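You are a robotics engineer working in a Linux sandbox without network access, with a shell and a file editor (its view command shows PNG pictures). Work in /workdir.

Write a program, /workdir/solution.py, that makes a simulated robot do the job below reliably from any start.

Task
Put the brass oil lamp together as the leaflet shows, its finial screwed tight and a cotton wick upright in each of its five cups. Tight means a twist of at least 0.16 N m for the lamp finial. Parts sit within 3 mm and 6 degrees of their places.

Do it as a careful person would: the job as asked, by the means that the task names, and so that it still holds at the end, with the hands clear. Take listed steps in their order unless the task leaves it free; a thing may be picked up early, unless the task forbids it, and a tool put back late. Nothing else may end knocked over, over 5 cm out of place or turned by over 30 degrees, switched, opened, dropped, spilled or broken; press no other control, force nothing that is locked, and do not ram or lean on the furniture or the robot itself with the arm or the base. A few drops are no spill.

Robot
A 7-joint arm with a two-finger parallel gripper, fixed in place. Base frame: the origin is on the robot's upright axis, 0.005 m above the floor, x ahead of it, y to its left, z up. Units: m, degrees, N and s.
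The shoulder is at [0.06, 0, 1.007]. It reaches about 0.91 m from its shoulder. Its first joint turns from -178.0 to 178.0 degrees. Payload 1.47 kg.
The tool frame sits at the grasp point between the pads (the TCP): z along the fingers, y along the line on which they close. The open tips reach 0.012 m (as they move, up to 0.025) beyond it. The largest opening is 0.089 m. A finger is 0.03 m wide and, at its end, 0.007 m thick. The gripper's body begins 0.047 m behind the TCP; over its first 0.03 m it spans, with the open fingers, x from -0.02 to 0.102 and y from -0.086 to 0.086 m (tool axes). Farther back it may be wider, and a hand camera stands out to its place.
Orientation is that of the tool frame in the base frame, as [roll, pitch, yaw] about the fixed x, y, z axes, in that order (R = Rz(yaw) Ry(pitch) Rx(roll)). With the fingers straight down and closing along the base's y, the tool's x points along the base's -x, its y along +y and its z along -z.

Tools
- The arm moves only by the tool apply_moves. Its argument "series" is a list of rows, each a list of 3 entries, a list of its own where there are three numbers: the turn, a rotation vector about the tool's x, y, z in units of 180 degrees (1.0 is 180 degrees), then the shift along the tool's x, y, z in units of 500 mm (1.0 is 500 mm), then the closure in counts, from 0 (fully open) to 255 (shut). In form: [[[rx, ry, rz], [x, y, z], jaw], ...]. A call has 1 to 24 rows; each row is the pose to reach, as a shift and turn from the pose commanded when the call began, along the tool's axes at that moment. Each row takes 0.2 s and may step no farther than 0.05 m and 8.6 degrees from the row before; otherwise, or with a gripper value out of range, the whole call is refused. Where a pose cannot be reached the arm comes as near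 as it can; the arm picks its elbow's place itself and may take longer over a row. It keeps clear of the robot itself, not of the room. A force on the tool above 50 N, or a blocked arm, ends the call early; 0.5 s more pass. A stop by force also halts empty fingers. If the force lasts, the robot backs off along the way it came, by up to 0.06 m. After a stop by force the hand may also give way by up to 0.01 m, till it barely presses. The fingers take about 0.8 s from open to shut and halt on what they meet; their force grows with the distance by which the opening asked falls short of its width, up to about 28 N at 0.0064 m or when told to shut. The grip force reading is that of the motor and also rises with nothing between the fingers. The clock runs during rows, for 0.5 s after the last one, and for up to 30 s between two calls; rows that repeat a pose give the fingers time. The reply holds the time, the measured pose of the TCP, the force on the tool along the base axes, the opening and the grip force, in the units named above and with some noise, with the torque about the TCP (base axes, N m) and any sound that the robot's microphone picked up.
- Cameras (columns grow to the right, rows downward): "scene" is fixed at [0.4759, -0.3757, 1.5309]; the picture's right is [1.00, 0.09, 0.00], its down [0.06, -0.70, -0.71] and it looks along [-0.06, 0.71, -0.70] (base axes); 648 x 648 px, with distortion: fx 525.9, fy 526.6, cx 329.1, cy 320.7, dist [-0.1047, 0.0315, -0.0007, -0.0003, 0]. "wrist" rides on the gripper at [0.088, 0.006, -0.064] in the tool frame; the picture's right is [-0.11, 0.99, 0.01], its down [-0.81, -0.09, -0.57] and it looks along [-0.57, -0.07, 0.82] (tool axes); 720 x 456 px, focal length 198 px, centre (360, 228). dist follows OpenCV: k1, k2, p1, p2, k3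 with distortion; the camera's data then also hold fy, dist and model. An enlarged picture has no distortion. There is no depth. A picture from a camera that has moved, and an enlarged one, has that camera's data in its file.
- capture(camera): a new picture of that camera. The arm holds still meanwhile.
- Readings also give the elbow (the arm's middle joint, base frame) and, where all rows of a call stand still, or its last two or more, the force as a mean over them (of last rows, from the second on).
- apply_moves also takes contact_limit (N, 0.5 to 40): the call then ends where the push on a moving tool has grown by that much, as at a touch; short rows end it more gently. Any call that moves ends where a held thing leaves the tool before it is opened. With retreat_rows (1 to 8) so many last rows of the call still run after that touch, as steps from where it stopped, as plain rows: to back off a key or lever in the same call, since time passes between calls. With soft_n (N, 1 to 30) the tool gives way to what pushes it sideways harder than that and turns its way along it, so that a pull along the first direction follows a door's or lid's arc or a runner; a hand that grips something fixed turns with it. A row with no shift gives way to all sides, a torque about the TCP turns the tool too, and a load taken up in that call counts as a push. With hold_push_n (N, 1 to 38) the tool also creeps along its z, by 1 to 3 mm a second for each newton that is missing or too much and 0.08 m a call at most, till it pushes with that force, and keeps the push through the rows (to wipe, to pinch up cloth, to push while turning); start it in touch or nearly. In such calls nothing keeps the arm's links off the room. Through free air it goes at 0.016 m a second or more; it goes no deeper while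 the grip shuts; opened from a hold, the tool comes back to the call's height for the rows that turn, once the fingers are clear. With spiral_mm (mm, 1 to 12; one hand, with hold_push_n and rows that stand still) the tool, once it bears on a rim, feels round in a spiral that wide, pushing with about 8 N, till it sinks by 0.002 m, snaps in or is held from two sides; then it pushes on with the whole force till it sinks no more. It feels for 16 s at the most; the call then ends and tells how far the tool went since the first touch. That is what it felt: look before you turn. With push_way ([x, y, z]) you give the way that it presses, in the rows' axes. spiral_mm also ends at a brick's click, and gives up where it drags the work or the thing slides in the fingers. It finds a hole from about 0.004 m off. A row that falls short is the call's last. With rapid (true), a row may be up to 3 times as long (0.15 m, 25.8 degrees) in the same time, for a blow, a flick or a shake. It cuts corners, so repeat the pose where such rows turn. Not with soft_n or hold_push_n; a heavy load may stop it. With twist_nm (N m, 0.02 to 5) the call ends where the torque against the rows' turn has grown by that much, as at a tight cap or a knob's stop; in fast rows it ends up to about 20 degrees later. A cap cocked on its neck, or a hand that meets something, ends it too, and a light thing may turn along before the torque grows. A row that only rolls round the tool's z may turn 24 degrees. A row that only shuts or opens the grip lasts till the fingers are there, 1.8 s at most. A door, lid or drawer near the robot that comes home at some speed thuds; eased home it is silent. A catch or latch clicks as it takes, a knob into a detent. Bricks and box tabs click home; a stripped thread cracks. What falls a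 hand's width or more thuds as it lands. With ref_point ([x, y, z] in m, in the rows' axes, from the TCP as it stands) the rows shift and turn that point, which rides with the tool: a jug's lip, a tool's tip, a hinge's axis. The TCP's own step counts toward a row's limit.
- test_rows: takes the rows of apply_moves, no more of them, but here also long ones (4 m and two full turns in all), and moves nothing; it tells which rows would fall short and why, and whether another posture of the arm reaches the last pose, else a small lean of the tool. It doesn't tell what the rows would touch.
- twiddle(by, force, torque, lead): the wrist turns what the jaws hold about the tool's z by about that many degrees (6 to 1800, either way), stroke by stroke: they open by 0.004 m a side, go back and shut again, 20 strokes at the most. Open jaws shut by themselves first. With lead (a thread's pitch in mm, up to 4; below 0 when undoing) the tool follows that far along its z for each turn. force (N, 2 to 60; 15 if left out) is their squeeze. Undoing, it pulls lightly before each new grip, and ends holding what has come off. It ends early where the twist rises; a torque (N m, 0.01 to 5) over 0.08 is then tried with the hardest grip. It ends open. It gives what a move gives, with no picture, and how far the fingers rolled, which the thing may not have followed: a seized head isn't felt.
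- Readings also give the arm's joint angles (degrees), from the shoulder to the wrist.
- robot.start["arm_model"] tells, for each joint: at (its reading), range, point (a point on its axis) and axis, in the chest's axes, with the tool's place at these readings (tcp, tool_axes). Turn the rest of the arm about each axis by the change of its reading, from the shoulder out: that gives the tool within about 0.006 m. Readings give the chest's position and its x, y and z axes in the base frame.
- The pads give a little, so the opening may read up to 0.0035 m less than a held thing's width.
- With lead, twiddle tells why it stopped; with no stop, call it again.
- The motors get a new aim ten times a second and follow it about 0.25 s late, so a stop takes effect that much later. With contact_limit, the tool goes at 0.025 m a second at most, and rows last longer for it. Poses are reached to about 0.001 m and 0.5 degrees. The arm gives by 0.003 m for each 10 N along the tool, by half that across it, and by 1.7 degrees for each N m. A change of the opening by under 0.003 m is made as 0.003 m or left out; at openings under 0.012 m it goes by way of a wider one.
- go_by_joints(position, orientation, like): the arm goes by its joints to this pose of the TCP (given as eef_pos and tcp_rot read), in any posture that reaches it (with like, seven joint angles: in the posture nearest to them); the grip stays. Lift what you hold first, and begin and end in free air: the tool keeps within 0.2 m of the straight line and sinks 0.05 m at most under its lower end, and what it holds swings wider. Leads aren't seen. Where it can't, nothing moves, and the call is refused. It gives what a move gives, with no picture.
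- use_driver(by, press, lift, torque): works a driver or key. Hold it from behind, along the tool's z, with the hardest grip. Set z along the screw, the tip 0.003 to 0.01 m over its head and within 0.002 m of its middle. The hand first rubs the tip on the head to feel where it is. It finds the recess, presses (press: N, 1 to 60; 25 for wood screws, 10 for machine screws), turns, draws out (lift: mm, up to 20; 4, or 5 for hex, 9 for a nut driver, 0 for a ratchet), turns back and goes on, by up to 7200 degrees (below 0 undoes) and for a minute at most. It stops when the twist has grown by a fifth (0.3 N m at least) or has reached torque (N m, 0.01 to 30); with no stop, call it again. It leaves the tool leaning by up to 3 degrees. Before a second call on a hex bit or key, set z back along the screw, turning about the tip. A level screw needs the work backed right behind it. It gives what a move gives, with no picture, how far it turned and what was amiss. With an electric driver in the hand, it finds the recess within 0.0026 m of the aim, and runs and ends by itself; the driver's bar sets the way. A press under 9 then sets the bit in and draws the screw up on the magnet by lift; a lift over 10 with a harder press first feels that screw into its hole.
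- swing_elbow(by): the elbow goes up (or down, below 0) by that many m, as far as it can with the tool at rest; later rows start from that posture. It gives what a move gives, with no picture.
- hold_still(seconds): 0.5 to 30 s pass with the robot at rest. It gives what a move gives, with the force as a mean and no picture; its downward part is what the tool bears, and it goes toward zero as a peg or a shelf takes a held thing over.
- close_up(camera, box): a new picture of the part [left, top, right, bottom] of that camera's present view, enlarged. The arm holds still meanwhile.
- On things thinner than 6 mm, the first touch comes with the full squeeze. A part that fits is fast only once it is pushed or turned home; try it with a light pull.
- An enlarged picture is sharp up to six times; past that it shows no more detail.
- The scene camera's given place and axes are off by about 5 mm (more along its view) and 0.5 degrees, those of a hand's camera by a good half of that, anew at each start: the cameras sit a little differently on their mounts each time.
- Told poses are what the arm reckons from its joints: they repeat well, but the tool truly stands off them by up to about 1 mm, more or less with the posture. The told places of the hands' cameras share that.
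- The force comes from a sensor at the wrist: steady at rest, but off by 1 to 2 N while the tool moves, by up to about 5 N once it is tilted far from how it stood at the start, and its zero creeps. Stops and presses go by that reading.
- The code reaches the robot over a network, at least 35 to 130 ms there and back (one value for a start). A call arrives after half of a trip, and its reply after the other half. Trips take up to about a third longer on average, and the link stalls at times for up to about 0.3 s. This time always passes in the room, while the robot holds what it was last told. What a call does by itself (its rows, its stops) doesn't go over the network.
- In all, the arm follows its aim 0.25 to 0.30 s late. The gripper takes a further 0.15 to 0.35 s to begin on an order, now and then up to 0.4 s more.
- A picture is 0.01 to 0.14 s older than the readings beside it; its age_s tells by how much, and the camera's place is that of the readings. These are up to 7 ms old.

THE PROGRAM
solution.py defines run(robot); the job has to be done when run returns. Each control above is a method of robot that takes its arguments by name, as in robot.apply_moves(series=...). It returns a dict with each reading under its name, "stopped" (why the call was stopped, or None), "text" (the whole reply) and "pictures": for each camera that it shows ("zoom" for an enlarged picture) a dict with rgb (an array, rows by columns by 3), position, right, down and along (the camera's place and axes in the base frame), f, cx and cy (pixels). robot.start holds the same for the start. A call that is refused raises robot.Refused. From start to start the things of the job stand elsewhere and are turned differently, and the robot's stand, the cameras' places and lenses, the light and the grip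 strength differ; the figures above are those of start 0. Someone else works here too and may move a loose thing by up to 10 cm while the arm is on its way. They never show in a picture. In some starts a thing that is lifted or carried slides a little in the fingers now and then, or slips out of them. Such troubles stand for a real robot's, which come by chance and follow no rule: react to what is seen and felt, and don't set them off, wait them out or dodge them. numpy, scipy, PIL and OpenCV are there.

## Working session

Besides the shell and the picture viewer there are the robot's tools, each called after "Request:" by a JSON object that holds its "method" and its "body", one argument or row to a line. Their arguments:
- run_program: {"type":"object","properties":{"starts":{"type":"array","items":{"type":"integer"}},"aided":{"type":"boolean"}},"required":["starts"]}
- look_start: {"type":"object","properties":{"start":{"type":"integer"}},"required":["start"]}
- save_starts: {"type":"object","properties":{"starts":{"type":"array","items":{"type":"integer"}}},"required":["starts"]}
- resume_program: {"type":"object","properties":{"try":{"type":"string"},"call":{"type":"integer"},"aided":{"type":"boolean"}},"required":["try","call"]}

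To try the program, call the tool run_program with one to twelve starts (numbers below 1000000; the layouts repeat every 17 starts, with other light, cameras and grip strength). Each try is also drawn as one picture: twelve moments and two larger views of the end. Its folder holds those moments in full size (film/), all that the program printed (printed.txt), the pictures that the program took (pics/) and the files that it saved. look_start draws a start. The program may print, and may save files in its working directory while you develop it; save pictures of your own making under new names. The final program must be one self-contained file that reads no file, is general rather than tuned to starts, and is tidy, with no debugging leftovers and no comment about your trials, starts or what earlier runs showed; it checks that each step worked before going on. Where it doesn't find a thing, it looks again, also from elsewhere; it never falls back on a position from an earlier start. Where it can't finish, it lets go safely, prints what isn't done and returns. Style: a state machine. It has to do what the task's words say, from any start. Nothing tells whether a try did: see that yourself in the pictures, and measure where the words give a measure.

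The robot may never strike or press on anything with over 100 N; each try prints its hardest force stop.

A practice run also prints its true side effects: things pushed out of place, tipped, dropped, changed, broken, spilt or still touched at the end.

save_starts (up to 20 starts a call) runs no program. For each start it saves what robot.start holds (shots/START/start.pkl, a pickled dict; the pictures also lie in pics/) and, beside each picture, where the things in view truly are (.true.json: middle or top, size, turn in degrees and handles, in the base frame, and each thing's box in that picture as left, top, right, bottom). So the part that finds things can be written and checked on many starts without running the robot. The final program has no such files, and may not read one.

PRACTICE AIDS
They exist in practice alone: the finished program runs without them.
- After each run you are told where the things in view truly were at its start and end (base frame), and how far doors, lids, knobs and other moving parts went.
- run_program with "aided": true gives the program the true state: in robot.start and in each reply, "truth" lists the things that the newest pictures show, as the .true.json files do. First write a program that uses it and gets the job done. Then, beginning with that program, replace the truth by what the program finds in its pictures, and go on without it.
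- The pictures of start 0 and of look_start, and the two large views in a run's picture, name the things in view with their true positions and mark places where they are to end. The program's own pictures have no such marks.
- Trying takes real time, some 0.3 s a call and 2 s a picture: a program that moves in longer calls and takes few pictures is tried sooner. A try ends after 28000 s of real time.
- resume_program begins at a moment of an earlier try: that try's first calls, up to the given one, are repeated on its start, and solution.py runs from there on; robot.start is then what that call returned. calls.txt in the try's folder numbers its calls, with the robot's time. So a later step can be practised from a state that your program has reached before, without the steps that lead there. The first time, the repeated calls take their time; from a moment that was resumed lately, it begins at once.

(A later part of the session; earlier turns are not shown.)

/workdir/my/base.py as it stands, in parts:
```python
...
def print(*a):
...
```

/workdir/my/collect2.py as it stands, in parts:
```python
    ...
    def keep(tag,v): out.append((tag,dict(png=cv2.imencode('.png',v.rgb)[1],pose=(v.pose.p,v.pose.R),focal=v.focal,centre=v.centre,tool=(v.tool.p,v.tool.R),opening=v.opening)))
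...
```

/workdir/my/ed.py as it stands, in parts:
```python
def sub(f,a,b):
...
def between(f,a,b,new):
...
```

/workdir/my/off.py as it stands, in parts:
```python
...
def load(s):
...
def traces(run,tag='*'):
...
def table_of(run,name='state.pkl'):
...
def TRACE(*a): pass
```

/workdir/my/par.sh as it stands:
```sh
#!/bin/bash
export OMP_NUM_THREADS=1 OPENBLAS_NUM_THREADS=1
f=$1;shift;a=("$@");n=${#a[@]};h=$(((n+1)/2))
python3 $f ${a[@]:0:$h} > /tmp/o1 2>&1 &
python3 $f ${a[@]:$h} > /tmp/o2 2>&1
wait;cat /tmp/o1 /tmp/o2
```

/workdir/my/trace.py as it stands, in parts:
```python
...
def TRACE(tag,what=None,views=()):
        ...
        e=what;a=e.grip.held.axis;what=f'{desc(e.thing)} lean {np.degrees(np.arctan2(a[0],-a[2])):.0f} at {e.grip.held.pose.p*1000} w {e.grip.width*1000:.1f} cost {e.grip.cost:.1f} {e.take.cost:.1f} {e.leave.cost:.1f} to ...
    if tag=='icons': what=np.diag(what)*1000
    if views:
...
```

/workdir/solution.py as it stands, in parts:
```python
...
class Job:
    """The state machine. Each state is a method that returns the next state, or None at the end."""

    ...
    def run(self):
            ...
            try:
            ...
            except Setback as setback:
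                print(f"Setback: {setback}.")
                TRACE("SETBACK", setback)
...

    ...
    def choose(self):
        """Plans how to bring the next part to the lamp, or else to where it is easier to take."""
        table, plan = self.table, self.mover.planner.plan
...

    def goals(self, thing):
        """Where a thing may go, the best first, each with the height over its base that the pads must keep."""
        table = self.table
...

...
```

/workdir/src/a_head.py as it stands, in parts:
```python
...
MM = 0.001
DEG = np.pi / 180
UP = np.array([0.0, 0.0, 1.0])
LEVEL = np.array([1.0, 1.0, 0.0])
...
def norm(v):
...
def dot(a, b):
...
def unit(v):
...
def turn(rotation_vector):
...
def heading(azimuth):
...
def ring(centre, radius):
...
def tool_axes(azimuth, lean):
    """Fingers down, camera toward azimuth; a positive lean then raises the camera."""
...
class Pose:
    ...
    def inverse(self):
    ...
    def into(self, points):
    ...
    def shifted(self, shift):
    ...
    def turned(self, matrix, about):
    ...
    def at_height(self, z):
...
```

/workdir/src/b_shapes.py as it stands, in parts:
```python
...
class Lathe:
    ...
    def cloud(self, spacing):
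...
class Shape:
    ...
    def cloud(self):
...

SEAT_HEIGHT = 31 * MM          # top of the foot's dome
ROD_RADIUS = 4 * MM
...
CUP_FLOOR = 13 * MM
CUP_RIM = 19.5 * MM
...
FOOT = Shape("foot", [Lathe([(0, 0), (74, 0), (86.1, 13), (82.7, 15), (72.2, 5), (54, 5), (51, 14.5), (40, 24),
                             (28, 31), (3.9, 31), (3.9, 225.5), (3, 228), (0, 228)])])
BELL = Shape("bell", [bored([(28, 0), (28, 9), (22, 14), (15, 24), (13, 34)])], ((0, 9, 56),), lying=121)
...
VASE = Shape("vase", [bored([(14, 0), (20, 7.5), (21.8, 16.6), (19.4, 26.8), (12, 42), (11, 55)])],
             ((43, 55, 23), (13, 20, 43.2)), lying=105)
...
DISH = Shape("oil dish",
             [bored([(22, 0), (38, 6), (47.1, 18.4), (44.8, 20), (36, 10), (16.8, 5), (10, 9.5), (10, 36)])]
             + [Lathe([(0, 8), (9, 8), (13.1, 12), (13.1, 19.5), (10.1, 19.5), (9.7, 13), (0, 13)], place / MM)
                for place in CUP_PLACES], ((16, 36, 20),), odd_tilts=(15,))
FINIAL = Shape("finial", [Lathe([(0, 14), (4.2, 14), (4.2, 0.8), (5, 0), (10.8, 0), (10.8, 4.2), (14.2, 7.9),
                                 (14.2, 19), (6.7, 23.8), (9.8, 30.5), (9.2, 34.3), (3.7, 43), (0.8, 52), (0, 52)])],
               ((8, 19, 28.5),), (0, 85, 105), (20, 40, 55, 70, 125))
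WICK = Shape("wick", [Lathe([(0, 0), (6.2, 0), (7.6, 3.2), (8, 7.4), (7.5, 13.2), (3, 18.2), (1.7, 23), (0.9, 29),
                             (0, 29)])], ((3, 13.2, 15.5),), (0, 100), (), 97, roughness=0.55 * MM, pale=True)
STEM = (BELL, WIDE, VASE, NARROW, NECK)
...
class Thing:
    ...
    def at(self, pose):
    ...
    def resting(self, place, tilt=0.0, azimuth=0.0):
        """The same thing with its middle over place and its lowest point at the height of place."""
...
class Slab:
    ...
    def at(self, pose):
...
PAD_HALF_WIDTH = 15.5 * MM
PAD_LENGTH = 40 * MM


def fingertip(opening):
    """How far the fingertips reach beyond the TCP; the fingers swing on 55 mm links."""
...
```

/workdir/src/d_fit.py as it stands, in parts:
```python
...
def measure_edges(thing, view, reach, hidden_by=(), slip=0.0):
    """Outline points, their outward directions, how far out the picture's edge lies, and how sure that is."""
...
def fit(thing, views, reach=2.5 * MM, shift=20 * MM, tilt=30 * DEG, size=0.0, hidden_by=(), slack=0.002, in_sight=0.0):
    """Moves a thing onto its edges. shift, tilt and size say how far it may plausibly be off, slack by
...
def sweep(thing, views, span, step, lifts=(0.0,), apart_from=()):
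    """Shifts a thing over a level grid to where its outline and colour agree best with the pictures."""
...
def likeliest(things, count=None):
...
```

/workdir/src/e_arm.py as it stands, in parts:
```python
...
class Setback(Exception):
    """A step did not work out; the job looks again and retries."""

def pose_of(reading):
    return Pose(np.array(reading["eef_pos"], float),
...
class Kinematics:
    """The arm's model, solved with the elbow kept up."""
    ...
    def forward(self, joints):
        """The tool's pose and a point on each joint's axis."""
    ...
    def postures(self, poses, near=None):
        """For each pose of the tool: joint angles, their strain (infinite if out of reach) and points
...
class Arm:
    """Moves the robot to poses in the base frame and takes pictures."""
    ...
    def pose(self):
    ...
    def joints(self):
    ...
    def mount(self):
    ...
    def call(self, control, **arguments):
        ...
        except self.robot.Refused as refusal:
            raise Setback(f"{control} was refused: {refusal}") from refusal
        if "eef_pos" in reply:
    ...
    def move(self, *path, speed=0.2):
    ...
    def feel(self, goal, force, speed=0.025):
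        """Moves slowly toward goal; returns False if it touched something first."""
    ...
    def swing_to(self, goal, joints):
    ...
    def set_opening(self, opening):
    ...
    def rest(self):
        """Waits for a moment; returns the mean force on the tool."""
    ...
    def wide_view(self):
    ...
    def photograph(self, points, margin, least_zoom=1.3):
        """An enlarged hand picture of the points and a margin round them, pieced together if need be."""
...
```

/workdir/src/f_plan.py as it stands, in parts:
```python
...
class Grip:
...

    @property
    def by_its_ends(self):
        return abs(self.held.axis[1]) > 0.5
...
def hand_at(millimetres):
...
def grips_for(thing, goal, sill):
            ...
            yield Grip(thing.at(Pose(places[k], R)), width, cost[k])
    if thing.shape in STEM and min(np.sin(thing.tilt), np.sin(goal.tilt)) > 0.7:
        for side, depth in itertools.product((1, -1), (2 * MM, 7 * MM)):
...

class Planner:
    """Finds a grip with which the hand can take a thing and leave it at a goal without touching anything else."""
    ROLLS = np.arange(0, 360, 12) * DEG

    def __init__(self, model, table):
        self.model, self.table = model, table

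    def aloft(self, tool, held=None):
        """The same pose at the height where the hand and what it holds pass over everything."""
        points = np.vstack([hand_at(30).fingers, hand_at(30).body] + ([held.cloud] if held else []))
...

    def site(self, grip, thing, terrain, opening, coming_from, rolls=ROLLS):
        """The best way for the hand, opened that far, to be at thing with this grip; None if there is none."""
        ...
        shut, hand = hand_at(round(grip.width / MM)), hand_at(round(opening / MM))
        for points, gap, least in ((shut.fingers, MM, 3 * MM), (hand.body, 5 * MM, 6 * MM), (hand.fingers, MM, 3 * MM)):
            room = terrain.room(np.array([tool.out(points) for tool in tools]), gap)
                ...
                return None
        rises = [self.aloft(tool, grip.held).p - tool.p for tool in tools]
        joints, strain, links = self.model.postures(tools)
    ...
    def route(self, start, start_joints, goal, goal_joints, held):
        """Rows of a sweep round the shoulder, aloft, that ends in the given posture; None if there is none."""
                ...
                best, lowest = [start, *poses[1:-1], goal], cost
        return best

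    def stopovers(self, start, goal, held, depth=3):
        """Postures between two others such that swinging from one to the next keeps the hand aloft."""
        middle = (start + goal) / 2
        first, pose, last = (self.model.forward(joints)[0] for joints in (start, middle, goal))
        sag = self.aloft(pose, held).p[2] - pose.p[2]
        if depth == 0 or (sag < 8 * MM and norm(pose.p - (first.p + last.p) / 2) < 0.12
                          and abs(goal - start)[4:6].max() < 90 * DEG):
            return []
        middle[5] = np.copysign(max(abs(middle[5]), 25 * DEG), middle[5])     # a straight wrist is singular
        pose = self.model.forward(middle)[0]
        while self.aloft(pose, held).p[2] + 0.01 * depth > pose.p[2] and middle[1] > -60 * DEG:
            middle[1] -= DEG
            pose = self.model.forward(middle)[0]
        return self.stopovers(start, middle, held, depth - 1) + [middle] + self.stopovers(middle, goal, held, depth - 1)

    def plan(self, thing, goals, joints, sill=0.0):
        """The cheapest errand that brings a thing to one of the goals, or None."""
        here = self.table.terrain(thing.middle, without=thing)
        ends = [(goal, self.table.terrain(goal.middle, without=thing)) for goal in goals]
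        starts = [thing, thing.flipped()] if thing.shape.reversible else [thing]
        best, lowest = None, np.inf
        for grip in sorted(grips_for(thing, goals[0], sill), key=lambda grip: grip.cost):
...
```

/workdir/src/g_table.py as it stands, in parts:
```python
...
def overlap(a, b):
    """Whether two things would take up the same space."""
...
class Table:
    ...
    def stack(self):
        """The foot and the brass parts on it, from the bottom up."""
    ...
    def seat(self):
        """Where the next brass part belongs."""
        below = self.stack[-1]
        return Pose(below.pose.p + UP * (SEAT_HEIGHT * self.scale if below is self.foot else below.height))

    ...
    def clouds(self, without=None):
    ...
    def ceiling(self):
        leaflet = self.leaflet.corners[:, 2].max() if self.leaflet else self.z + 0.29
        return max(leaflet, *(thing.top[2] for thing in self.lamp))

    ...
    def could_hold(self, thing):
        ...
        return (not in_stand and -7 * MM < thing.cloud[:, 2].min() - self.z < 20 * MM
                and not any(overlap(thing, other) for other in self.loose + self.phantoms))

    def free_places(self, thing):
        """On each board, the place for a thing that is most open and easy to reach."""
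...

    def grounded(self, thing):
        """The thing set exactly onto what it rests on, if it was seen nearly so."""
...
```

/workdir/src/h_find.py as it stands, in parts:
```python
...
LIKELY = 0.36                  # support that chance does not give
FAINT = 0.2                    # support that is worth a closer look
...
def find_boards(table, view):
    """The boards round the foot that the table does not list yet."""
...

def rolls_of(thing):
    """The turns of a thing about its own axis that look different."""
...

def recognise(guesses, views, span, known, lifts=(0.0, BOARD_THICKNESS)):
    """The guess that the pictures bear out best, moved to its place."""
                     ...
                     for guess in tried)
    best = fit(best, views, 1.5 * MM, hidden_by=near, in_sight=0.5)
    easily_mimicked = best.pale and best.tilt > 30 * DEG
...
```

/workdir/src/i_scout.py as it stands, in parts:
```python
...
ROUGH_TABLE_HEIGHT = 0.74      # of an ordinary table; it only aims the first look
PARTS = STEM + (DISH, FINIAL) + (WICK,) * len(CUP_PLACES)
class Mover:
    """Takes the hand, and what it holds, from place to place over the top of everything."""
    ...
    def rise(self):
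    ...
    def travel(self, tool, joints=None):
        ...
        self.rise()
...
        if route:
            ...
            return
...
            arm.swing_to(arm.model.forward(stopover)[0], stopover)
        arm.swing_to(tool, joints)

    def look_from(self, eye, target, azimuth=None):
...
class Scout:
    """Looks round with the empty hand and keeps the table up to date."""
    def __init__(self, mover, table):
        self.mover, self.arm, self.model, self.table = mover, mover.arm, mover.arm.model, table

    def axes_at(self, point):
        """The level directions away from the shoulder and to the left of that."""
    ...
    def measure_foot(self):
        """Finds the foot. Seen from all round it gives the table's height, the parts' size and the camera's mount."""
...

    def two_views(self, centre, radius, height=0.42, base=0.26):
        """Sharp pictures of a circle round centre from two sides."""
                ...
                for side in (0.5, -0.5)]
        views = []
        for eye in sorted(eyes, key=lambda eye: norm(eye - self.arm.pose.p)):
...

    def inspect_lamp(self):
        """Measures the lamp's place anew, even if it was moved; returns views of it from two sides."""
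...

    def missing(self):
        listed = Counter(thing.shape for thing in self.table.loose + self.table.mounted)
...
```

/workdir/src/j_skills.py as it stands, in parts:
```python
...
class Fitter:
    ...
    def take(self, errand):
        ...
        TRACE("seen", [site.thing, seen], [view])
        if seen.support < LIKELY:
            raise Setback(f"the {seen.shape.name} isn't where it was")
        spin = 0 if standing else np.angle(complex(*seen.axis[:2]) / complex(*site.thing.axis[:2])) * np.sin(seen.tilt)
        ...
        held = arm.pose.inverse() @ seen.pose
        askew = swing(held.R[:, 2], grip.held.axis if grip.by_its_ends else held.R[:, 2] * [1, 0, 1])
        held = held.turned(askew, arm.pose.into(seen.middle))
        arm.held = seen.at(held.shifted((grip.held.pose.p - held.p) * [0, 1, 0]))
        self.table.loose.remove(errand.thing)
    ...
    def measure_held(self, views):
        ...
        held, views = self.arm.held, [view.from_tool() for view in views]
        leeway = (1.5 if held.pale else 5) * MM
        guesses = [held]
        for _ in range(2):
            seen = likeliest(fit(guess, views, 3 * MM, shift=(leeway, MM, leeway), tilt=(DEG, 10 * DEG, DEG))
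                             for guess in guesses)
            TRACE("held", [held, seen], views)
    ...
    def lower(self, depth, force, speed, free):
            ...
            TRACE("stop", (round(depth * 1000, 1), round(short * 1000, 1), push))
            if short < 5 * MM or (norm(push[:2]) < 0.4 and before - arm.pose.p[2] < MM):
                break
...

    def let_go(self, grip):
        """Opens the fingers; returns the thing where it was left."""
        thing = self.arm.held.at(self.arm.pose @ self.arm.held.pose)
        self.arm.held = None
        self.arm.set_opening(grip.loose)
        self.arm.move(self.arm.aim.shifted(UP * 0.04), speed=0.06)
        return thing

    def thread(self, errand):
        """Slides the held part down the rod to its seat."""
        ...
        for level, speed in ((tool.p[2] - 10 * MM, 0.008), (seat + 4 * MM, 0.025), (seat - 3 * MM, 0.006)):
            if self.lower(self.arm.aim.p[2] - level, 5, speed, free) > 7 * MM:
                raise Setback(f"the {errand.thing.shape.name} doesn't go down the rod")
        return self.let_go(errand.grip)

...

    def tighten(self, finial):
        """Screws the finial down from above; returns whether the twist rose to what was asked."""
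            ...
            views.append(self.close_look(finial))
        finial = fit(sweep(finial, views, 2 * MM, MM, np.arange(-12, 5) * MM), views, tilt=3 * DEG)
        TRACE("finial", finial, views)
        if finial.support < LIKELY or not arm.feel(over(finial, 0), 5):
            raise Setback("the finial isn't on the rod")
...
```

```bash
cd /workdir && cat > my/t11.py <<'E'
exec(open('my/off.py').read())
for r in sys.argv[1:]:
    r=os.path.basename(r);L=traces(r,'lamp');print(r)
    for k,(w,V) in enumerate(L):
        u=w[-2];rest=w[:-2];o=[]
        for VV in [V]+([L[k-1][1]] if k else []):
            t=time.time();g=u
            if u.shape is DISH: g=likeliest(sweep(u.at(u.pose@Pose(np.zeros(3),turn(UP*a*DEG))),VV,0,MM) for a in np.arange(0,72,1.))
            s=fit(g,VV,2*MM,shift=2*MM,tilt=(3*DEG,3*DEG,.1),hidden_by=rest,in_sight=.3);o+=[round(s.support,2),(s.middle-u.middle)*1000,round(s.tilt/DEG,1),'|']
        print('  ',u.shape.name[:6],*o,round(time.time()-t,1))
E
my/par.sh my/t11.py 026_start0 026_start7
```

```text
026_start0
   bell 0.75 [ 0.19 -0.41 -0.68] 0.1 | 0.2
   wide c 0.76 [ 0.03  0.45 -0.7 ] 0.2 | 0.02 [-0.11 -0.05 -0.07] 0.0 | 0.0
   vase 0.7 [ 0.32  0.19 -0.76] 0.1 | 0.02 [-0.02 -0.02  0.04] 0.1 | 0.0
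   narrow 0.87 [-0.1  -0.17 -0.73] 0.0 | 0.03 [ 0.   -0.31 -0.3 ] 0.1 | 0.0
   neck 0.78 [ 0.25  0.24 -0.71] 0.0 | 0.04 [ 0.19 -0.11 -0.36] 0.0 | 0.1
   oil di 0.5 [ 0.3   0.21 -0.14] 0.1 | 0.04 [0.41 0.18 0.7 ] 0.4 | 0.8
   finial 0.54 [-0.12  0.03 -0.86] 0.1 | 0.11 [ 0.04 -0.06  0.35] 0.1 | 0.1
   wick 0.57 [-0.99  0.83 -0.89] 0.2 | 0.13 [-0.33 -0.54 -0.27] 0.2 | 0.0
   wick 0.78 [ 1.06 -0.85 -0.72] 0.2 | 0.08 [-0.15  0.36 -0.29] 0.1 | 0.0
   wick 0.6 [-0.7  -0.82 -1.05] 0.1 | 0.11 [-0.39  0.59 -0.31] 0.2 | 0.1
   wick 0.78 [ 1.19  1.17 -0.94] 0.2 | 0.19 [0.73 0.66 0.22] 0.2 | 0.1
   wick 0.86 [ 0.84 -1.68 -0.92] 0.3 | 0.14 [-0.35  0.74 -0.5 ] 0.3 | 0.1
026_start7
   bell 0.78 [ 0.32  0.32 -0.66] 0.1 | 0.2
   wide c 0.78 [ 0.09  0.54 -0.58] 0.1 | 0.02 [-0.28  0.13 -0.06] 0.1 | 0.0
   vase 0.76 [ 0.43  0.4  -0.25] 0.2 | 0.02 [-0.   -0.02 -0.03] 0.1 | 0.0
   narrow 0.87 [-0.34  0.48 -0.65] 0.0 | 0.03 [-0.09  0.   -0.07] 0.0 | 0.0
   neck 0.83 [ 0.35  0.09 -0.32] 0.1 | 0.05 [ 0.25  0.16 -0.13] 0.1 | 0.0
   oil di 0.58 [0.27 0.34 0.11] 0.0 | 0.05 [-0.02 -0.33 -0.02] 0.1 | 0.8
   finial 0.59 [-0.48 -0.28 -0.59] 0.5 | 0.12 [-0.01  0.09  0.48] 0.0 | 0.1
   wick 0.76 [ 0.38  1.   -3.98] 0.2 | 0.09 [ 0.83 -1.09 -0.66] 0.4 | 0.0
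   wick 0.64 [ 0.4   0.15 -1.  ] 0.2 | 0.17 [-0.32 -0.78 -0.98] 0.2 | 0.0
   wick 0.88 [ 1.28  0.46 -1.4 ] 0.0 | 0.22 [ 0.93 -0.26 -1.4 ] 0.2 | 0.1
   wick 0.85 [ 0.87 -0.1  -0.95] 0.2 | 0.15 [-1.21  0.44 -0.75] 0.5 | 0.1
   wick 0.89 [ 0.42  0.17 -1.  ] 0.3 | 0.18 [ 0.41 -0.4  -0.32] 0.2 | 0.1
```

```bash
cd /workdir && python3 my/show.py 026_start0:36 026_start0:34 026_start7:37 026_start0:37; grep -E "held fin|seen fin|errand fin" runs/026_start[07]/log.txt | cut -c1-210
```

```text
runs/026_start0/log.txt:[643s]  errand finial@[144.4 438.3 755.3] tilt 76.9 s 1.079 sup 0.64 lean 40 at [-5.36  0.   30.77] w 30.7 cost 1.1 1.2 1.4 to [334.48 375.96 967.86] [ 85.  27.   0.  69. -12. 121. -40.]
runs/026_start0/log.txt:[650s] 34 seen finial@[144.4 438.3 755.3] tilt 76.9 s 1.079 sup 0.64 | finial@[144.3 439.5 755.3] tilt 76.4 s 1.079 sup 0.74
runs/026_start0/log.txt:[673s] 36 held finial@[12.9 -0.   9. ] tilt 140.5 s 1.079 sup 0.74 | finial@[11.3 -0.2 11.5] tilt 139.3 s 1.079 sup 0.70
runs/026_start7/log.txt:[681s]  errand finial@[367.8 402.  765.3] tilt 90.7 s 0.968 sup 0.52 lean 50 at [-6.01  0.   28.18] w 27.6 cost 1.3 0.6 1.8 to [505.41  19.96 948.73] [ 36.   1.   0. 111.  43.  71.  78.]
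runs/026_start7/log.txt:[688s] 37 seen finial@[367.8 402.  765.3] tilt 90.7 s 0.968 sup 0.52 | finial@[365.2 399.9 765.7] tilt 91.5 s 0.968 sup 0.72
runs/026_start7/log.txt:[714s] 39 held finial@[13.4 -0.  12. ] tilt 129.1 s 0.968 sup 0.72 | finial@[11.9  0.1 13.3] tilt 128.7 s 0.968 sup 0.74
```

View /tmp/a.jpg

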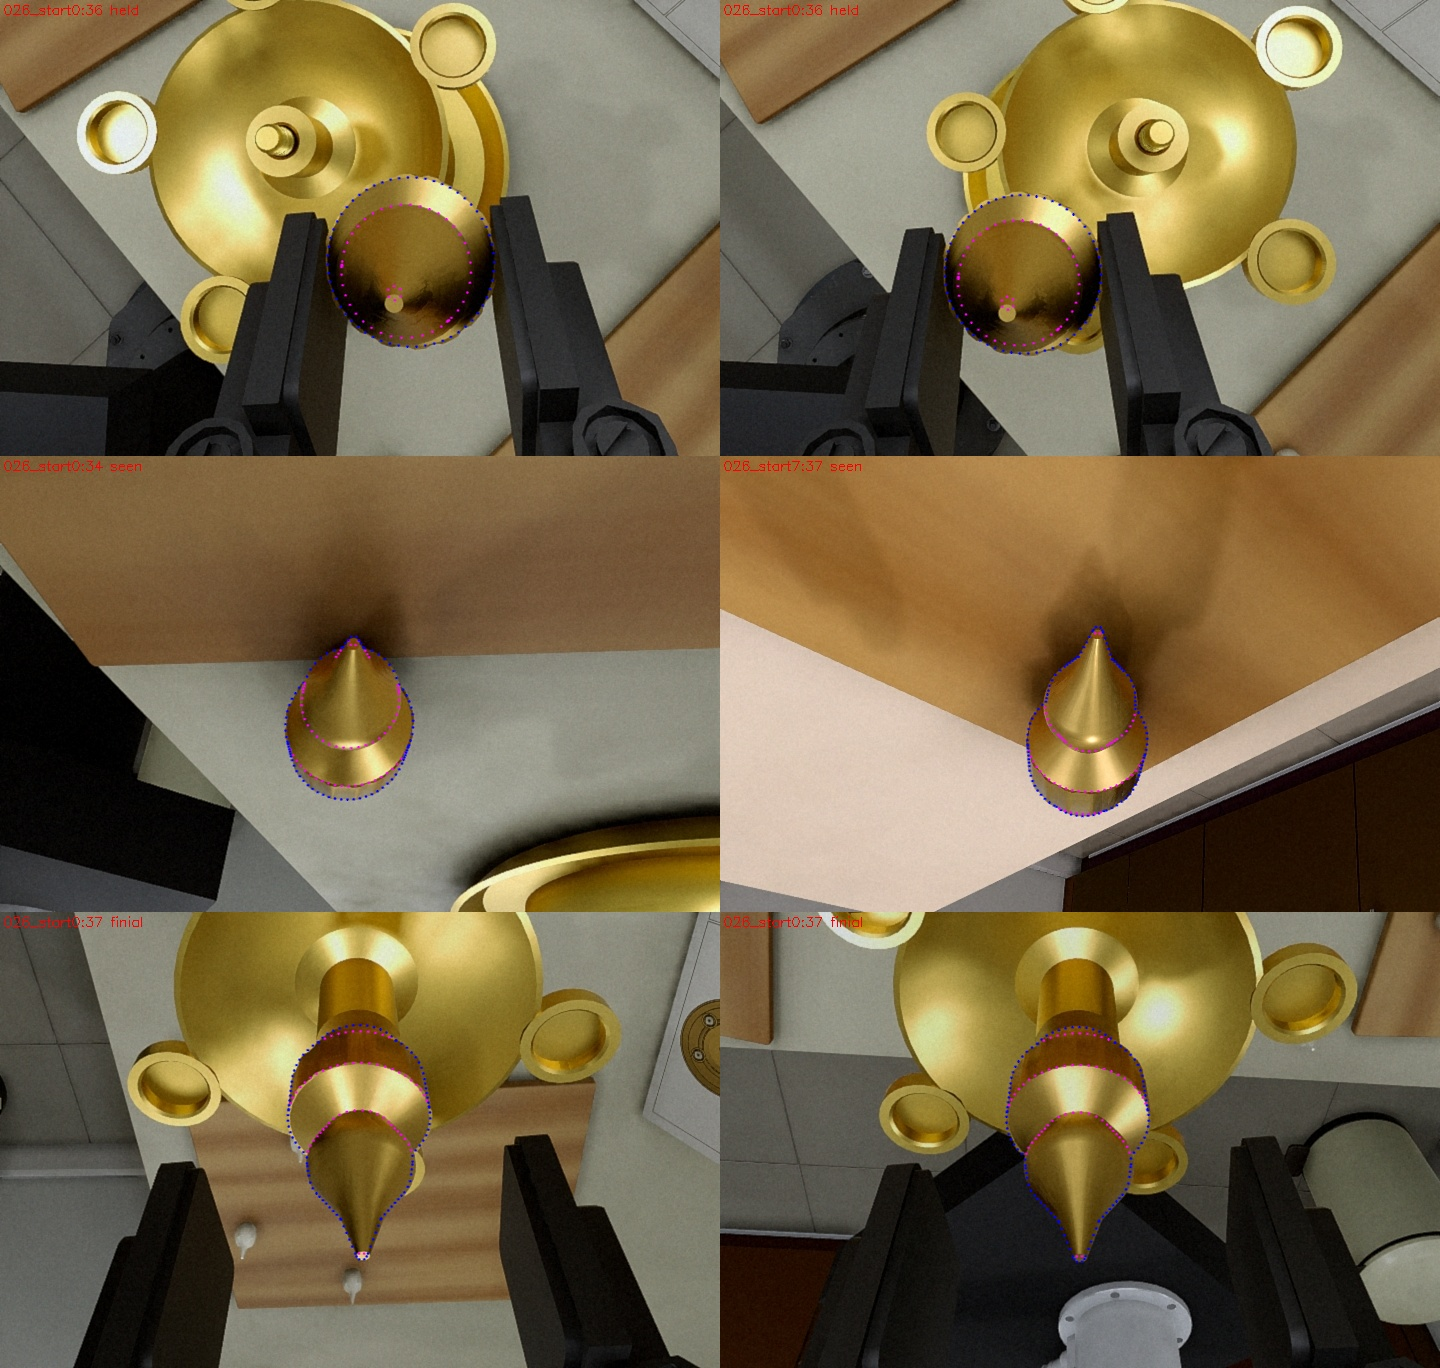

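```bash
cd /workdir && cat > my/t12.py <<'E'
exec(open('my/off.py').read())
R=[]
for r in sys.argv[1:]:
    r=os.path.basename(r);C=[(w,V) for w,V in traces(r,'finial')]+[([x for x in w if x.shape is FINIAL][0],V) for w,V in traces(r,'lamp') if any(x.shape is FINIAL for x in w)]
    for u,V in C:
        u=fit(u,V,tilt=DEG,slack=0)
        for v in V:
            d=unit(u.middle-v.pose.p);w=fit(u,[v],tilt=0.001,shift=.3*MM);s=w.middle-u.middle;w=u.at(u.pose.shifted(s-d*(s@d)))
            p,a,f,s,_,_=measure_edges(w,v,.6*MM);l=w.pose.into(p)/w.scale*1000
            R.append(np.c_[l[:,2],norm(l[:,:2]),f*1000,s,dot((a@w.pose.R)[:,:2],unit(l[:,:2])),a[:,2]])
R=np.vstack(R);R=R[R[:,3]>.6]
for z in (0,4.2,7.9,13,19,23.8,27,30.5,32.4,34.3,38,43,47,52):
    m=R[abs(R[:,0]-z)<(1.5 if z in(13,27,32.4,38,47) else .1)]
    if len(m)>5: print(z,len(m),m[:,1].mean().round(1),'med',np.median(m[:,2]).round(2),'dr,dz',np.linalg.solve(m[:,4:].T@m[:,4:]+np.eye(2),m[:,4:].T@np.clip(m[:,2],-.7,.7)))
E
python3 my/t12.py 026_start0; python3 my/t12.py 026_start7
```

```text
0 272 10.8 med 0.17 dr,dz [ 0.11 -0.14]
4.2 56 10.8 med 0.3 dr,dz [ 0.2  -0.14]
7.9 331 14.2 med 0.15 dr,dz [-0.01 -0.35]
13 61 14.2 med 0.04 dr,dz [ 0.11 -0.01]
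19 835 14.2 med -0.08 dr,dz [-0.07  0.08]
23.8 205 6.7 med -0.0 dr,dz [0.2  0.17]
27 83 8.2 med 0.23 dr,dz [ 0.19 -0.09]
30.5 85 9.8 med 0.01 dr,dz [0.11 0.35]
32.4 76 9.5 med 0.34 dr,dz [0.36 0.06]
34.3 75 9.2 med 0.02 dr,dz [ 0.2  -0.28]
38 80 6.7 med 0.04 dr,dz [0.04 0.02]
47 63 2.5 med 0.17 dr,dz [0.21 0.07]
52 52 0.8 med 0.18 dr,dz [-0.01  0.27]
0 255 10.8 med 0.13 dr,dz [0.15 0.07]
4.2 45 10.8 med 0.28 dr,dz [ 0.16 -0.15]
7.9 418 14.2 med 0.13 dr,dz [ 0.04 -0.21]
13 78 14.2 med 0.18 dr,dz [ 0.13 -0.  ]
19 837 14.2 med -0.06 dr,dz [-0.05  0.01]
23.8 216 6.7 med 0.03 dr,dz [0.19 0.14]
27 84 8.3 med 0.16 dr,dz [ 0.17 -0.08]
30.5 121 9.8 med 0.08 dr,dz [0.11 0.11]
32.4 95 9.5 med 0.35 dr,dz [0.35 0.04]
34.3 105 9.2 med 0.22 dr,dz [0.22 0.13]
38 84 6.7 med 0.16 dr,dz [0.12 0.08]
47 86 2.4 med 0.16 dr,dz [0.16 0.05]
52 55 0.8 med 0.0 dr,dz [ 0.08 -0.08]
```

```bash
cd /workdir && cat > /tmp/e.py <<'E'
exec(open('/workdir/my/ed.py').read())
sub('b_shapes.py','SEAT_HEIGHT = 31 * MM  ','SEAT_HEIGHT = 30.5 * MM')
sub('b_shapes.py','(28, 31), (3.9, 31)','(28, 30.5), (3.9, 30.5)')
sub('b_shapes.py','(14.2, 19), (6.7, 23.8), (9.8, 30.5), (9.2, 34.3)','(14.05, 19), (6.7, 23.8), (9.9, 30.5), (9.3, 34.3)')
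between('f_plan.py','    if thing.shape in STEM and min(np.sin','\n\nclass Planner','')
between('f_plan.py','    @property\n    def by_its_ends','    @property\n    def wide','')
between('f_plan.py','    def __init__(self, model, table):','    def aloft','''    def __init__(self, model, table):
        self.model, self.table = model, table
        self.shunned = []          # poses of the tool at which something went wrong

''')
between('f_plan.py','    def site(self','        for points, gap, least','''    def site(self, grip, thing, terrain, opening, coming_from):
        """The best way for the hand, opened that far, to be at thing with this grip; None if there is none."""
        tools = [grip.tool(thing, roll) for roll in self.ROLLS]
        return self.best_site(thing, tools, terrain, (grip.width, opening), coming_from)

    def best_site(self, thing, tools, terrain, openings, coming_from):
        tools, costs = np.array(tools), np.zeros(len(tools))
        shut, hand = (hand_at(round(opening / MM)) for opening in openings)
''')
sub('f_plan.py','rises = [self.aloft(tool, grip.held).p - tool.p for tool in tools]','''costs += [sum(norm(bad.p - tool.p) < 0.03 and abs(bad.R - tool.R).max() < 0.4 for bad in self.shunned)
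                  for tool in tools]
        rises = [self.aloft(tool, thing.at(tool.inverse() @ thing.pose)).p - tool.p for tool in tools]''')
sub('f_plan.py','''        return best


def cheapest''','''        return best

    def stroke(self, thing, joints):
        """How the shut fingertips, set on a thing's crest, can roll or slide it toward open ground:
        their site and their shift, or None."""
        way = self.table.way_out(thing)
        if np.sin(thing.tilt) > 0.7:
            way = unit(np.cross(UP, thing.axis) * (np.cross(UP, thing.axis) @ way))
        crest = thing.cloud[thing.cloud[:, 2] > thing.cloud[:, 2].max() - 0.5 * MM].mean(0)
        terrain = self.table.terrain(thing.middle, without=thing)
        for travel in np.array([1, 0.75, 0.5, 0.35]) * min(1.5 * thing.radius, 22 * MM):
            tools = []
            for side, lean in itertools.product((1, -1), np.arange(-35, 36, 7) * DEG):
                R = tool_axes(np.arctan2(side * way[1], side * way[0]), 0) @ turn([lean, 0, 0])
                edge = [side * (travel + 2 * MM - PAD_HALF_WIDTH), 7 * MM * np.sign(lean), fingertip(0)]
                tools.append(Pose(crest - R @ edge, R))
            site, shift = self.best_site(thing, tools, terrain, (0, 0), joints), 2 * travel * way
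            if site and self.best_site(thing, [site.tool.shifted(shift)], terrain, (0, 0), joints):
                return site, shift
        return None


def cheapest''')
sub('b_shapes.py','PAD_LENGTH = 40 * MM\n','')
sub('g_table.py','''        return max(leaflet, *(thing.top[2] for thing in self.lamp))''','''        return max(leaflet, self.foot.top[2] + (FINIAL.height * self.scale if self.cups else 0))''')
sub('g_table.py','''not any(overlap(thing, other) for other in self.loose + self.phantoms))''','''not any(overlap(thing, other) for other in self.loose)
                and not any(other.shape is thing.shape and norm(other.middle - thing.middle) < 5 * MM
                            for other in self.phantoms))''')
sub('g_table.py','''    def grounded(self''','''    def way_out(self, thing):
        """The level direction away from what hems a thing in, or else toward the lamp."""
        points = np.vstack(self.clouds(thing))
        away = (thing.middle - points[points[:, 2] > thing.cloud[:, 2].min() + 6 * MM]) * LEVEL
        away = away[norm(away) < thing.extent + 0.03]
        return unit(unit(away).sum(0) + (self.foot.middle - thing.middle) * LEVEL)

    def grounded(self''')
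between('h_find.py','def rolls_of','def recognise','''def rolls_of(thing, step=8):
    """The turns of a thing about its own axis that look different, so many degrees apart."""
    return [thing.at(thing.pose @ Pose(np.zeros(3), turn(UP * roll)))
            for roll in np.arange(0, 72, step if thing.shape is DISH else 72) * DEG]


def best_roll(thing, views):
    return likeliest(sweep(guess, views, 0, MM) for guess in rolls_of(thing, 1))


''')
sub('h_find.py','best = fit(best, views, 1.5 * MM','best = fit(best_roll(best, views), views, 1.5 * MM')
sub('i_scout.py','''        for stopover in self.planner.stopovers(arm.joints, joints, self.arm.held):
            arm.swing_to(arm.model.forward(stopover)[0], stopover)
        arm.swing_to(tool, joints)
''','''        try:
            self.swing(tool, joints)
        except Refusal:
            for bearing in (arm.joints[0], joints[0]):
                relaxed = Pose(arm.model.shoulder + 0.5 * heading(bearing), tool_axes(bearing, 0))
                relaxed = self.planner.aloft(relaxed, arm.held).shifted(UP * 0.04)
                self.swing(relaxed, arm.model.postures([relaxed])[0][0])
            self.swing(tool, joints)

    def swing(self, tool, joints):
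        for stopover in self.planner.stopovers(self.arm.joints, joints, self.arm.held):
            self.arm.swing_to(self.arm.model.forward(stopover)[0], stopover)
        self.arm.swing_to(tool, joints)
''')
sub('i_scout.py','route = self.arm.held and self.planner.route(arm.aim, arm.joints, tool, joints, self.arm.held)','route = arm.held and self.planner.route(arm.aim, arm.joints, tool, joints, arm.held)')
sub('i_scout.py','''        except Refusal:
''','''        except Refusal:
            TRACE("refused", (np.degrees(arm.joints).round(), np.degrees(joints).round()))
''')
sub('e_arm.py','''def pose_of(''','''class Refusal(Setback):
    """The robot turned a call down and didn't move."""


def pose_of(''')
sub('e_arm.py','raise Setback(f"{control} was','raise Refusal(f"{control} was')
sub('i_scout.py','''mover, mover.arm, mover.arm.model, table
''','''mover, mover.arm, mover.arm.model, table
        self.slants = itertools.cycle((0.0, 0.0, 0.3, -0.3, 0.15))     # vary the viewpoints from one look to the next
''')
between('i_scout.py','    def two_views','        views = []','''    def two_views(self, centre, radius):
        """Sharp pictures of a circle round centre from two sides."""
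        out, left = self.axes_at(centre)
        reach, across = self.model.reach(centre), unit(left + next(self.slants) * out)
        eyes = [centre + (np.clip(reach, 0.42, 0.56) - reach) * out + side * across + 0.42 * UP for side in (0.13, -0.13)]
''')
between('i_scout.py','    def inspect_lamp','    def missing','''    def search(self, shape, last_seen=None):
        """Surveys the place where something went astray, then the boards, then, for that shape, all round."""
        table = self.table
        if last_seen is not None:
            self.survey([last_seen], 0.22)
        if self.missing():
            self.find_boards()
            self.survey([board.middle for board in table.boards], 0.3)
        out, left = self.axes_at(table.foot.middle)
        for aside, ahead in ((0, 0), (0.3, 0.2), (-0.3, 0.2), (0.48, -0.08), (-0.48, -0.08)):
            if all(thing.shape is not shape for thing in table.loose):
                self.survey([table.foot.middle + aside * left + ahead * out], 0.28)
        TRACE("loose", table.loose)
        TRACE("missing", [shape.name for shape in self.missing()])

    def view_lamp(self):
        """Measures the lamp's place anew, even if it was moved; returns views of it from two sides."""
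        table, views = self.table, []
        out, left = self.axes_at(table.foot.middle)

        def portrait(lamp):
            base, top = lamp.pose.p, lamp.pose.p + UP * table.foot.height
            return self.arm.photograph([*ring(base, lamp.radius), *ring(top - 0.03 * UP, 0.075), top + 0.05 * UP],
                                       0.012, least_zoom=4)

        for side in sorted((left, -left), key=lambda side: -side @ self.arm.pose.p):
            self.mover.look_from(table.foot.pose.p + 0.42 * UP + 0.22 * side - 0.03 * out, table.foot.middle)
            lamp = table.whole_lamp
            views.append(portrait(lamp))
            if fit(lamp, views[-1:], shift=0.02 * LEVEL, tilt=0).support < FAINT:
                lamp = sweep(lamp, [self.arm.wide_view()], 0.12, 3 * MM)
                views[-1] = portrait(lamp)
            lamp = fit(lamp, views, 4 * MM, shift=0.02 * LEVEL, tilt=0)
            if lamp.support > FAINT:
                table.foot = table.foot.at(lamp.pose)
        TRACE("lamp", table.lamp + [replace(table.foot, support=lamp.support)], views)
        return views

    def review_lamp(self, order):
        """Lists as mounted just what is seen in its place. The stem's parts can't come off, so they are seen once."""
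        table, views = self.table, self.view_lamp()

        def confirm(shape, pose, least):
            guess = best_roll(Thing(shape, pose, table.scale), views)
            guess = sweep(guess, views, 0, MM, np.arange(14 if shape is FINIAL else 1) * MM)
            seen = fit(guess, views, 2 * MM, shift=2 * MM, tilt=8 * DEG, hidden_by=table.lamp, in_sight=0.3)
            TRACE("confirm", (shape.name[:4], round(seen.support, 2), ((seen.pose.p - pose.p) * 1000).round(1), round(seen.tilt / DEG)) if seen.support > least else round(seen.support, 2))
            if seen.support > least and norm(seen.middle - guess.middle) < 3 * MM and seen.tilt < 6 * DEG:
                table.mount(seen.at(seen.pose.turned(swing(seen.axis, UP), seen.middle)))
                return True
            return False

        table.mounted = [thing for thing in table.mounted if thing.shape in STEM]
        for shape in order[len(table.mounted):order.index(WICK)]:
            if not confirm(shape, table.seat, FAINT):
                return
        for cup in table.cups:
            confirm(WICK, Pose(cup), LIKELY)

''')
sub('g_table.py','''        below = self.stack[-1]
        return Pose(below.pose.p + UP * (SEAT_HEIGHT * self.scale if below is self.foot else below.height))''','''        return Pose(self.foot.pose.p + UP * (SEAT_HEIGHT * self.scale + sum(thing.height for thing in self.stack[1:])))''')
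sub('j_skills.py','''        if seen.support < LIKELY:
''','''        if seen.support < max(FAINT, 0.5 * site.thing.support):
            self.table.phantoms.append(errand.thing)
''')
sub('j_skills.py','''        askew = swing(held.R[:, 2], grip.held.axis if grip.by_its_ends else held.R[:, 2] * [1, 0, 1])
        held = held.turned(askew, arm.pose.into(seen.middle))
        arm.held = seen.at(held.shifted((grip.held.pose.p - held.p) * [0, 1, 0]))''','''        held = held.turned(swing(held.R[:, 2], held.R[:, 2] * [1, 0, 1]), arm.pose.into(seen.middle))
        arm.held = seen.at(held.shifted(held.p * [0, -1, 0]))     # the pads centre it''')
sub('j_skills.py','''        leeway = (1.5 if held.pale else 5) * MM
''','')
sub('j_skills.py','''shift=(leeway, MM, leeway), tilt=(DEG, 10 * DEG, DEG))
                             for guess in guesses)''','''shift=1.5 * MM, tilt=(DEG, 10 * DEG, DEG)) for guess in guesses)''')
sub('j_skills.py','''> 7 * MM:
''','''> 7 * MM:
                self.arm.move(self.arm.aim.at_height(tool.p[2] + 0.01), speed=0.03)
''')
s=open('/workdir/src/j_skills.py').read().replace('return self.let_go','self.let_go');open('/workdir/src/j_skills.py','w').write(s)
between('j_skills.py','    def let_go','    def thread','''    def let_go(self, grip):
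        self.arm.held = None
        self.arm.set_opening(grip.loose)
        self.arm.move(self.arm.aim.shifted(UP * 0.04), speed=0.06)

''')
sub('j_skills.py','if short < 5 * MM or','if short < 0.35 * min(depth, 0.01) or')
sub('j_skills.py','''    def tighten(self''','''    def stroke(self, site, shift):
        """Rolls or slides a thing along under the shut fingertips."""
        arm = self.arm
        self.mover.travel(self.planner.aloft(site.tool), site.joints)
        arm.set_opening(0)
        self.hover(site.tool, 0.04)
        if not arm.feel(site.tool.shifted(UP * 5 * MM), 4) or arm.feel(site.tool.shifted(-UP * 6 * MM), 3, 0.005):
            raise Setback(f"the {site.thing.shape.name} isn't where it was")
        TRACE("stroke", ((arm.pose.p - site.tool.p) * 1000, shift * 1000, arm.rest()), [arm.wide_view()])
        arm.move(arm.aim.shifted(-UP * MM))
        TRACE("pressed", arm.rest())
        arm.feel(arm.aim.shifted(shift), 12, 0.015)
        TRACE("stroked", (arm.reading["stopped"], arm.rest()), [arm.wide_view()])
        arm.move(arm.aim.shifted(UP * 0.02), speed=0.02)

    def tighten(self''')
sub('j_skills.py','finial = fit(sweep(finial, views, 2 * MM, MM, np.arange(-12, 5) * MM), views, tilt=3 * DEG)','finial = fit(finial, views, tilt=3 * DEG)')
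sub('j_skills.py','if finial.support < LIKELY or','if finial.support < FAINT or')
sub('../my/trace.py',"    if tag=='icons'","""    if tag=='SETBACK' and not isinstance(what,Setback):
        import traceback;traceback.print_exc()
    if tag=='icons'""")
E
python3 /tmp/e.py
cat > src/k_job.py <<'E'
# ---------------------------------------------------------------- the job

MOST_ATTEMPTS = 12             # detours and setbacks for one part


class Job:
    """The state machine. Each state is a method that returns the next state, or None at the end."""

    def __init__(self, robot):
        self.arm = Arm(robot)
        self.table = Table(Thing(FOOT, Pose(UP * ROUGH_TABLE_HEIGHT), 1.0), self.arm.model.shoulder)
        self.mover = Mover(self.arm, self.table)
        self.planner = self.mover.planner
        self.scout, self.fitter = Scout(self.mover, self.table), Fitter(self.mover, self.table)
        self.order = list(PARTS)   # as the leaflet has them, once it is read
        self.errand = None
        self.last_seen = None      # where a part was left or lost
        self.deliveries = 0        # of the part in the hand
        self.twist_reached = False
        self.attempts = Counter()

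    @property
    def remaining(self):
        return self.order[len(self.table.mounted):]

    @property
    def finial_loose(self):
        below, top = ([None] + self.table.stack)[-2:]
        return top.shape is FINIAL and not (self.twist_reached and top.pose.p[2] < below.top[2] + 2 * MM)

    def run(self):
        state = self.get_bearings
        while state:
            TRACE("STATE", (state.__name__, self.arm.reading["time"]))
            try:
                state = state()
            except (Setback, ValueError, cv2.error) as setback:
                print(f"Setback: {setback}.")
                TRACE("SETBACK", setback)
                state = self.once_more(self.recover)

    def once_more(self, state):
        self.attempts[len(self.remaining)] += 1
        return state if self.attempts[len(self.remaining)] < MOST_ATTEMPTS else self.finish

    def get_bearings(self):
        self.scout.measure_foot()
        self.order[:len(STEM)] = self.scout.read_leaflet()
        return self.search

    def search(self):
        shape, last_seen, self.last_seen = self.remaining[0], self.last_seen, None
        self.scout.search(shape, last_seen)
        if all(thing.shape is not shape for thing in self.table.loose):
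            self.table.phantoms.clear()
            raise Setback(f"the {shape.name} isn't to be seen")
        return self.choose

    def choose(self):
        """Plans how to bring the next part to the lamp, or else to where it is easier to take."""
        TRACE("store", self)
        self.errand = None
        if self.finial_loose:
            return self.tighten
        if not self.remaining:
            return self.finish
        things = [thing for thing in self.table.loose if thing.shape is self.remaining[0]]
        if not things or self.last_seen is not None:
            return self.search
        for thing in sorted(things, key=lambda thing: -thing.tilt):
            for goals, sill in self.goals(thing):
                self.errand = self.planner.plan(thing, goals, self.arm.joints, sill)
                if self.errand:
                    TRACE("errand", self.errand)
                    return self.take
        return self.work_free

    def goals(self, thing):
        """Where a thing may go, the best first, each with the height over its base that the pads must keep."""
        table = self.table
        if thing.shape is WICK:
            empty = [cup for cup in table.cups if all(norm(other.pose.p - cup) > 0.02 for other in table.lamp)]
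            for fall in (1.5 * MM, 3.5 * MM, 5 * MM):
                yield ([thing.at(Pose(cup + UP * fall)) for cup in empty],
                       (CUP_RIM - CUP_FLOOR) * table.scale - fall - 0.5 * MM)
        else:
            yield [thing.at(table.seat)], -0.02 if thing.shape is FINIAL else 0.0
        for tilt in (0, thing.shape.lying * DEG) if table.boards else ():
            yield [thing.resting(place, tilt, self.arm.model.bearing(place) + side * 100 * DEG)
                   for place in table.free_places(thing) for side in (1, -1)], 0.0

    def work_free(self):
        """Moves a part that can't be gripped away from what is next to it."""
        for thing in self.table.loose:
            stroke = thing.shape is self.remaining[0] and self.planner.stroke(thing, self.arm.joints)
            if stroke:
                self.last_seen = thing.middle
                self.fitter.stroke(*stroke)
                return self.once_more(self.search)
        raise Setback(f"the {self.remaining[0].name} can't be gripped")

    def take(self):
        self.fitter.take(self.errand)
        self.deliveries = 0
        to_lamp = norm((self.errand.leave.thing.middle - self.table.foot.middle) * LEVEL) < self.table.foot.radius
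        return self.deliver if to_lamp else self.set_aside

    def deliver(self):
        self.deliveries += 1
        skills = {WICK: self.fitter.plant, FINIAL: self.fitter.perch}
        skills.get(self.errand.thing.shape, self.fitter.thread)(self.errand)
        return self.inspect

    def set_aside(self):
        self.fitter.put_down(self.errand.grip, self.errand.leave)
        self.last_seen = self.errand.leave.thing.middle
        return self.once_more(self.inspect)

    def tighten(self):
        self.twist_reached = self.fitter.tighten(self.table.stack[-1])
        return self.once_more(self.inspect)

    def inspect(self):
        self.scout.review_lamp(self.order)
        return self.choose

    def recover(self):
        """Backs off after a setback. A part in the hand gets a second try and then goes back where it was."""
        arm, errand, place = self.arm, self.errand, self.arm.pose.p
        if self.table.leaflet is None:
            return self.get_bearings
        if errand:
            self.planner.shunned.append(min(errand.take.tool, errand.leave.tool, key=lambda tool: norm((tool.p - place)[:2])))
            if arm.held and arm.opening > errand.grip.width / 2:
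                if self.deliveries == 1:
                    return self.deliver
                self.errand = replace(errand, leave=errand.take)
                return self.set_aside
            arm.held, self.errand = None, None
            arm.set_opening(max(arm.opening, errand.grip.loose))
        self.last_seen = place
        return self.inspect

    def finish(self):
        try:
            if self.arm.held:
                self.fitter.put_down(self.errand.grip, self.errand.take)
            self.mover.rise()
            self.arm.move(self.arm.aim.shifted(UP * 0.08))
        except Setback as setback:
            print(f"While withdrawing: {setback}.")
        undone = [f"the {shape.name} isn't in its place" for shape in self.remaining]
        undone += ["the finial isn't tight"] * self.finial_loose
        print("Not done: " + "; ".join(undone) + "." if undone else "The lamp is put together.")


def run(robot):
    Job(robot).run()
E
my/build.sh; cat > my/t10.py <<'E'
exec(open('my/off.py').read())
K=Kinematics(pickle.load(open(f'shots/3/start.pkl','rb')));T=table_of('026_start3','state2.pkl');P=Planner(K,T)
u=[x for x in T.loose if x.shape is VASE][0];r=P.stroke(u,np.zeros(7));print(T.way_out(u),r and (r[0].tool.R,np.degrees(r[0].joints),r[0].cost,r[1]*1000))
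E
python3 my/t10.py
```

```text
[-0.68  0.73  0.  ] (array([[-0.56,  0.68,  0.47],
       [ 0.83,  0.46,  0.32],
       [ 0.  ,  0.57, -0.82]]), array([ 75.62,  29.15,   0.  ,  67.88, -24.9 ,  58.1 , -42.5 ]), np.float64(2.3804731295799693), array([-8.69, 12.72,  0.  ]))
```

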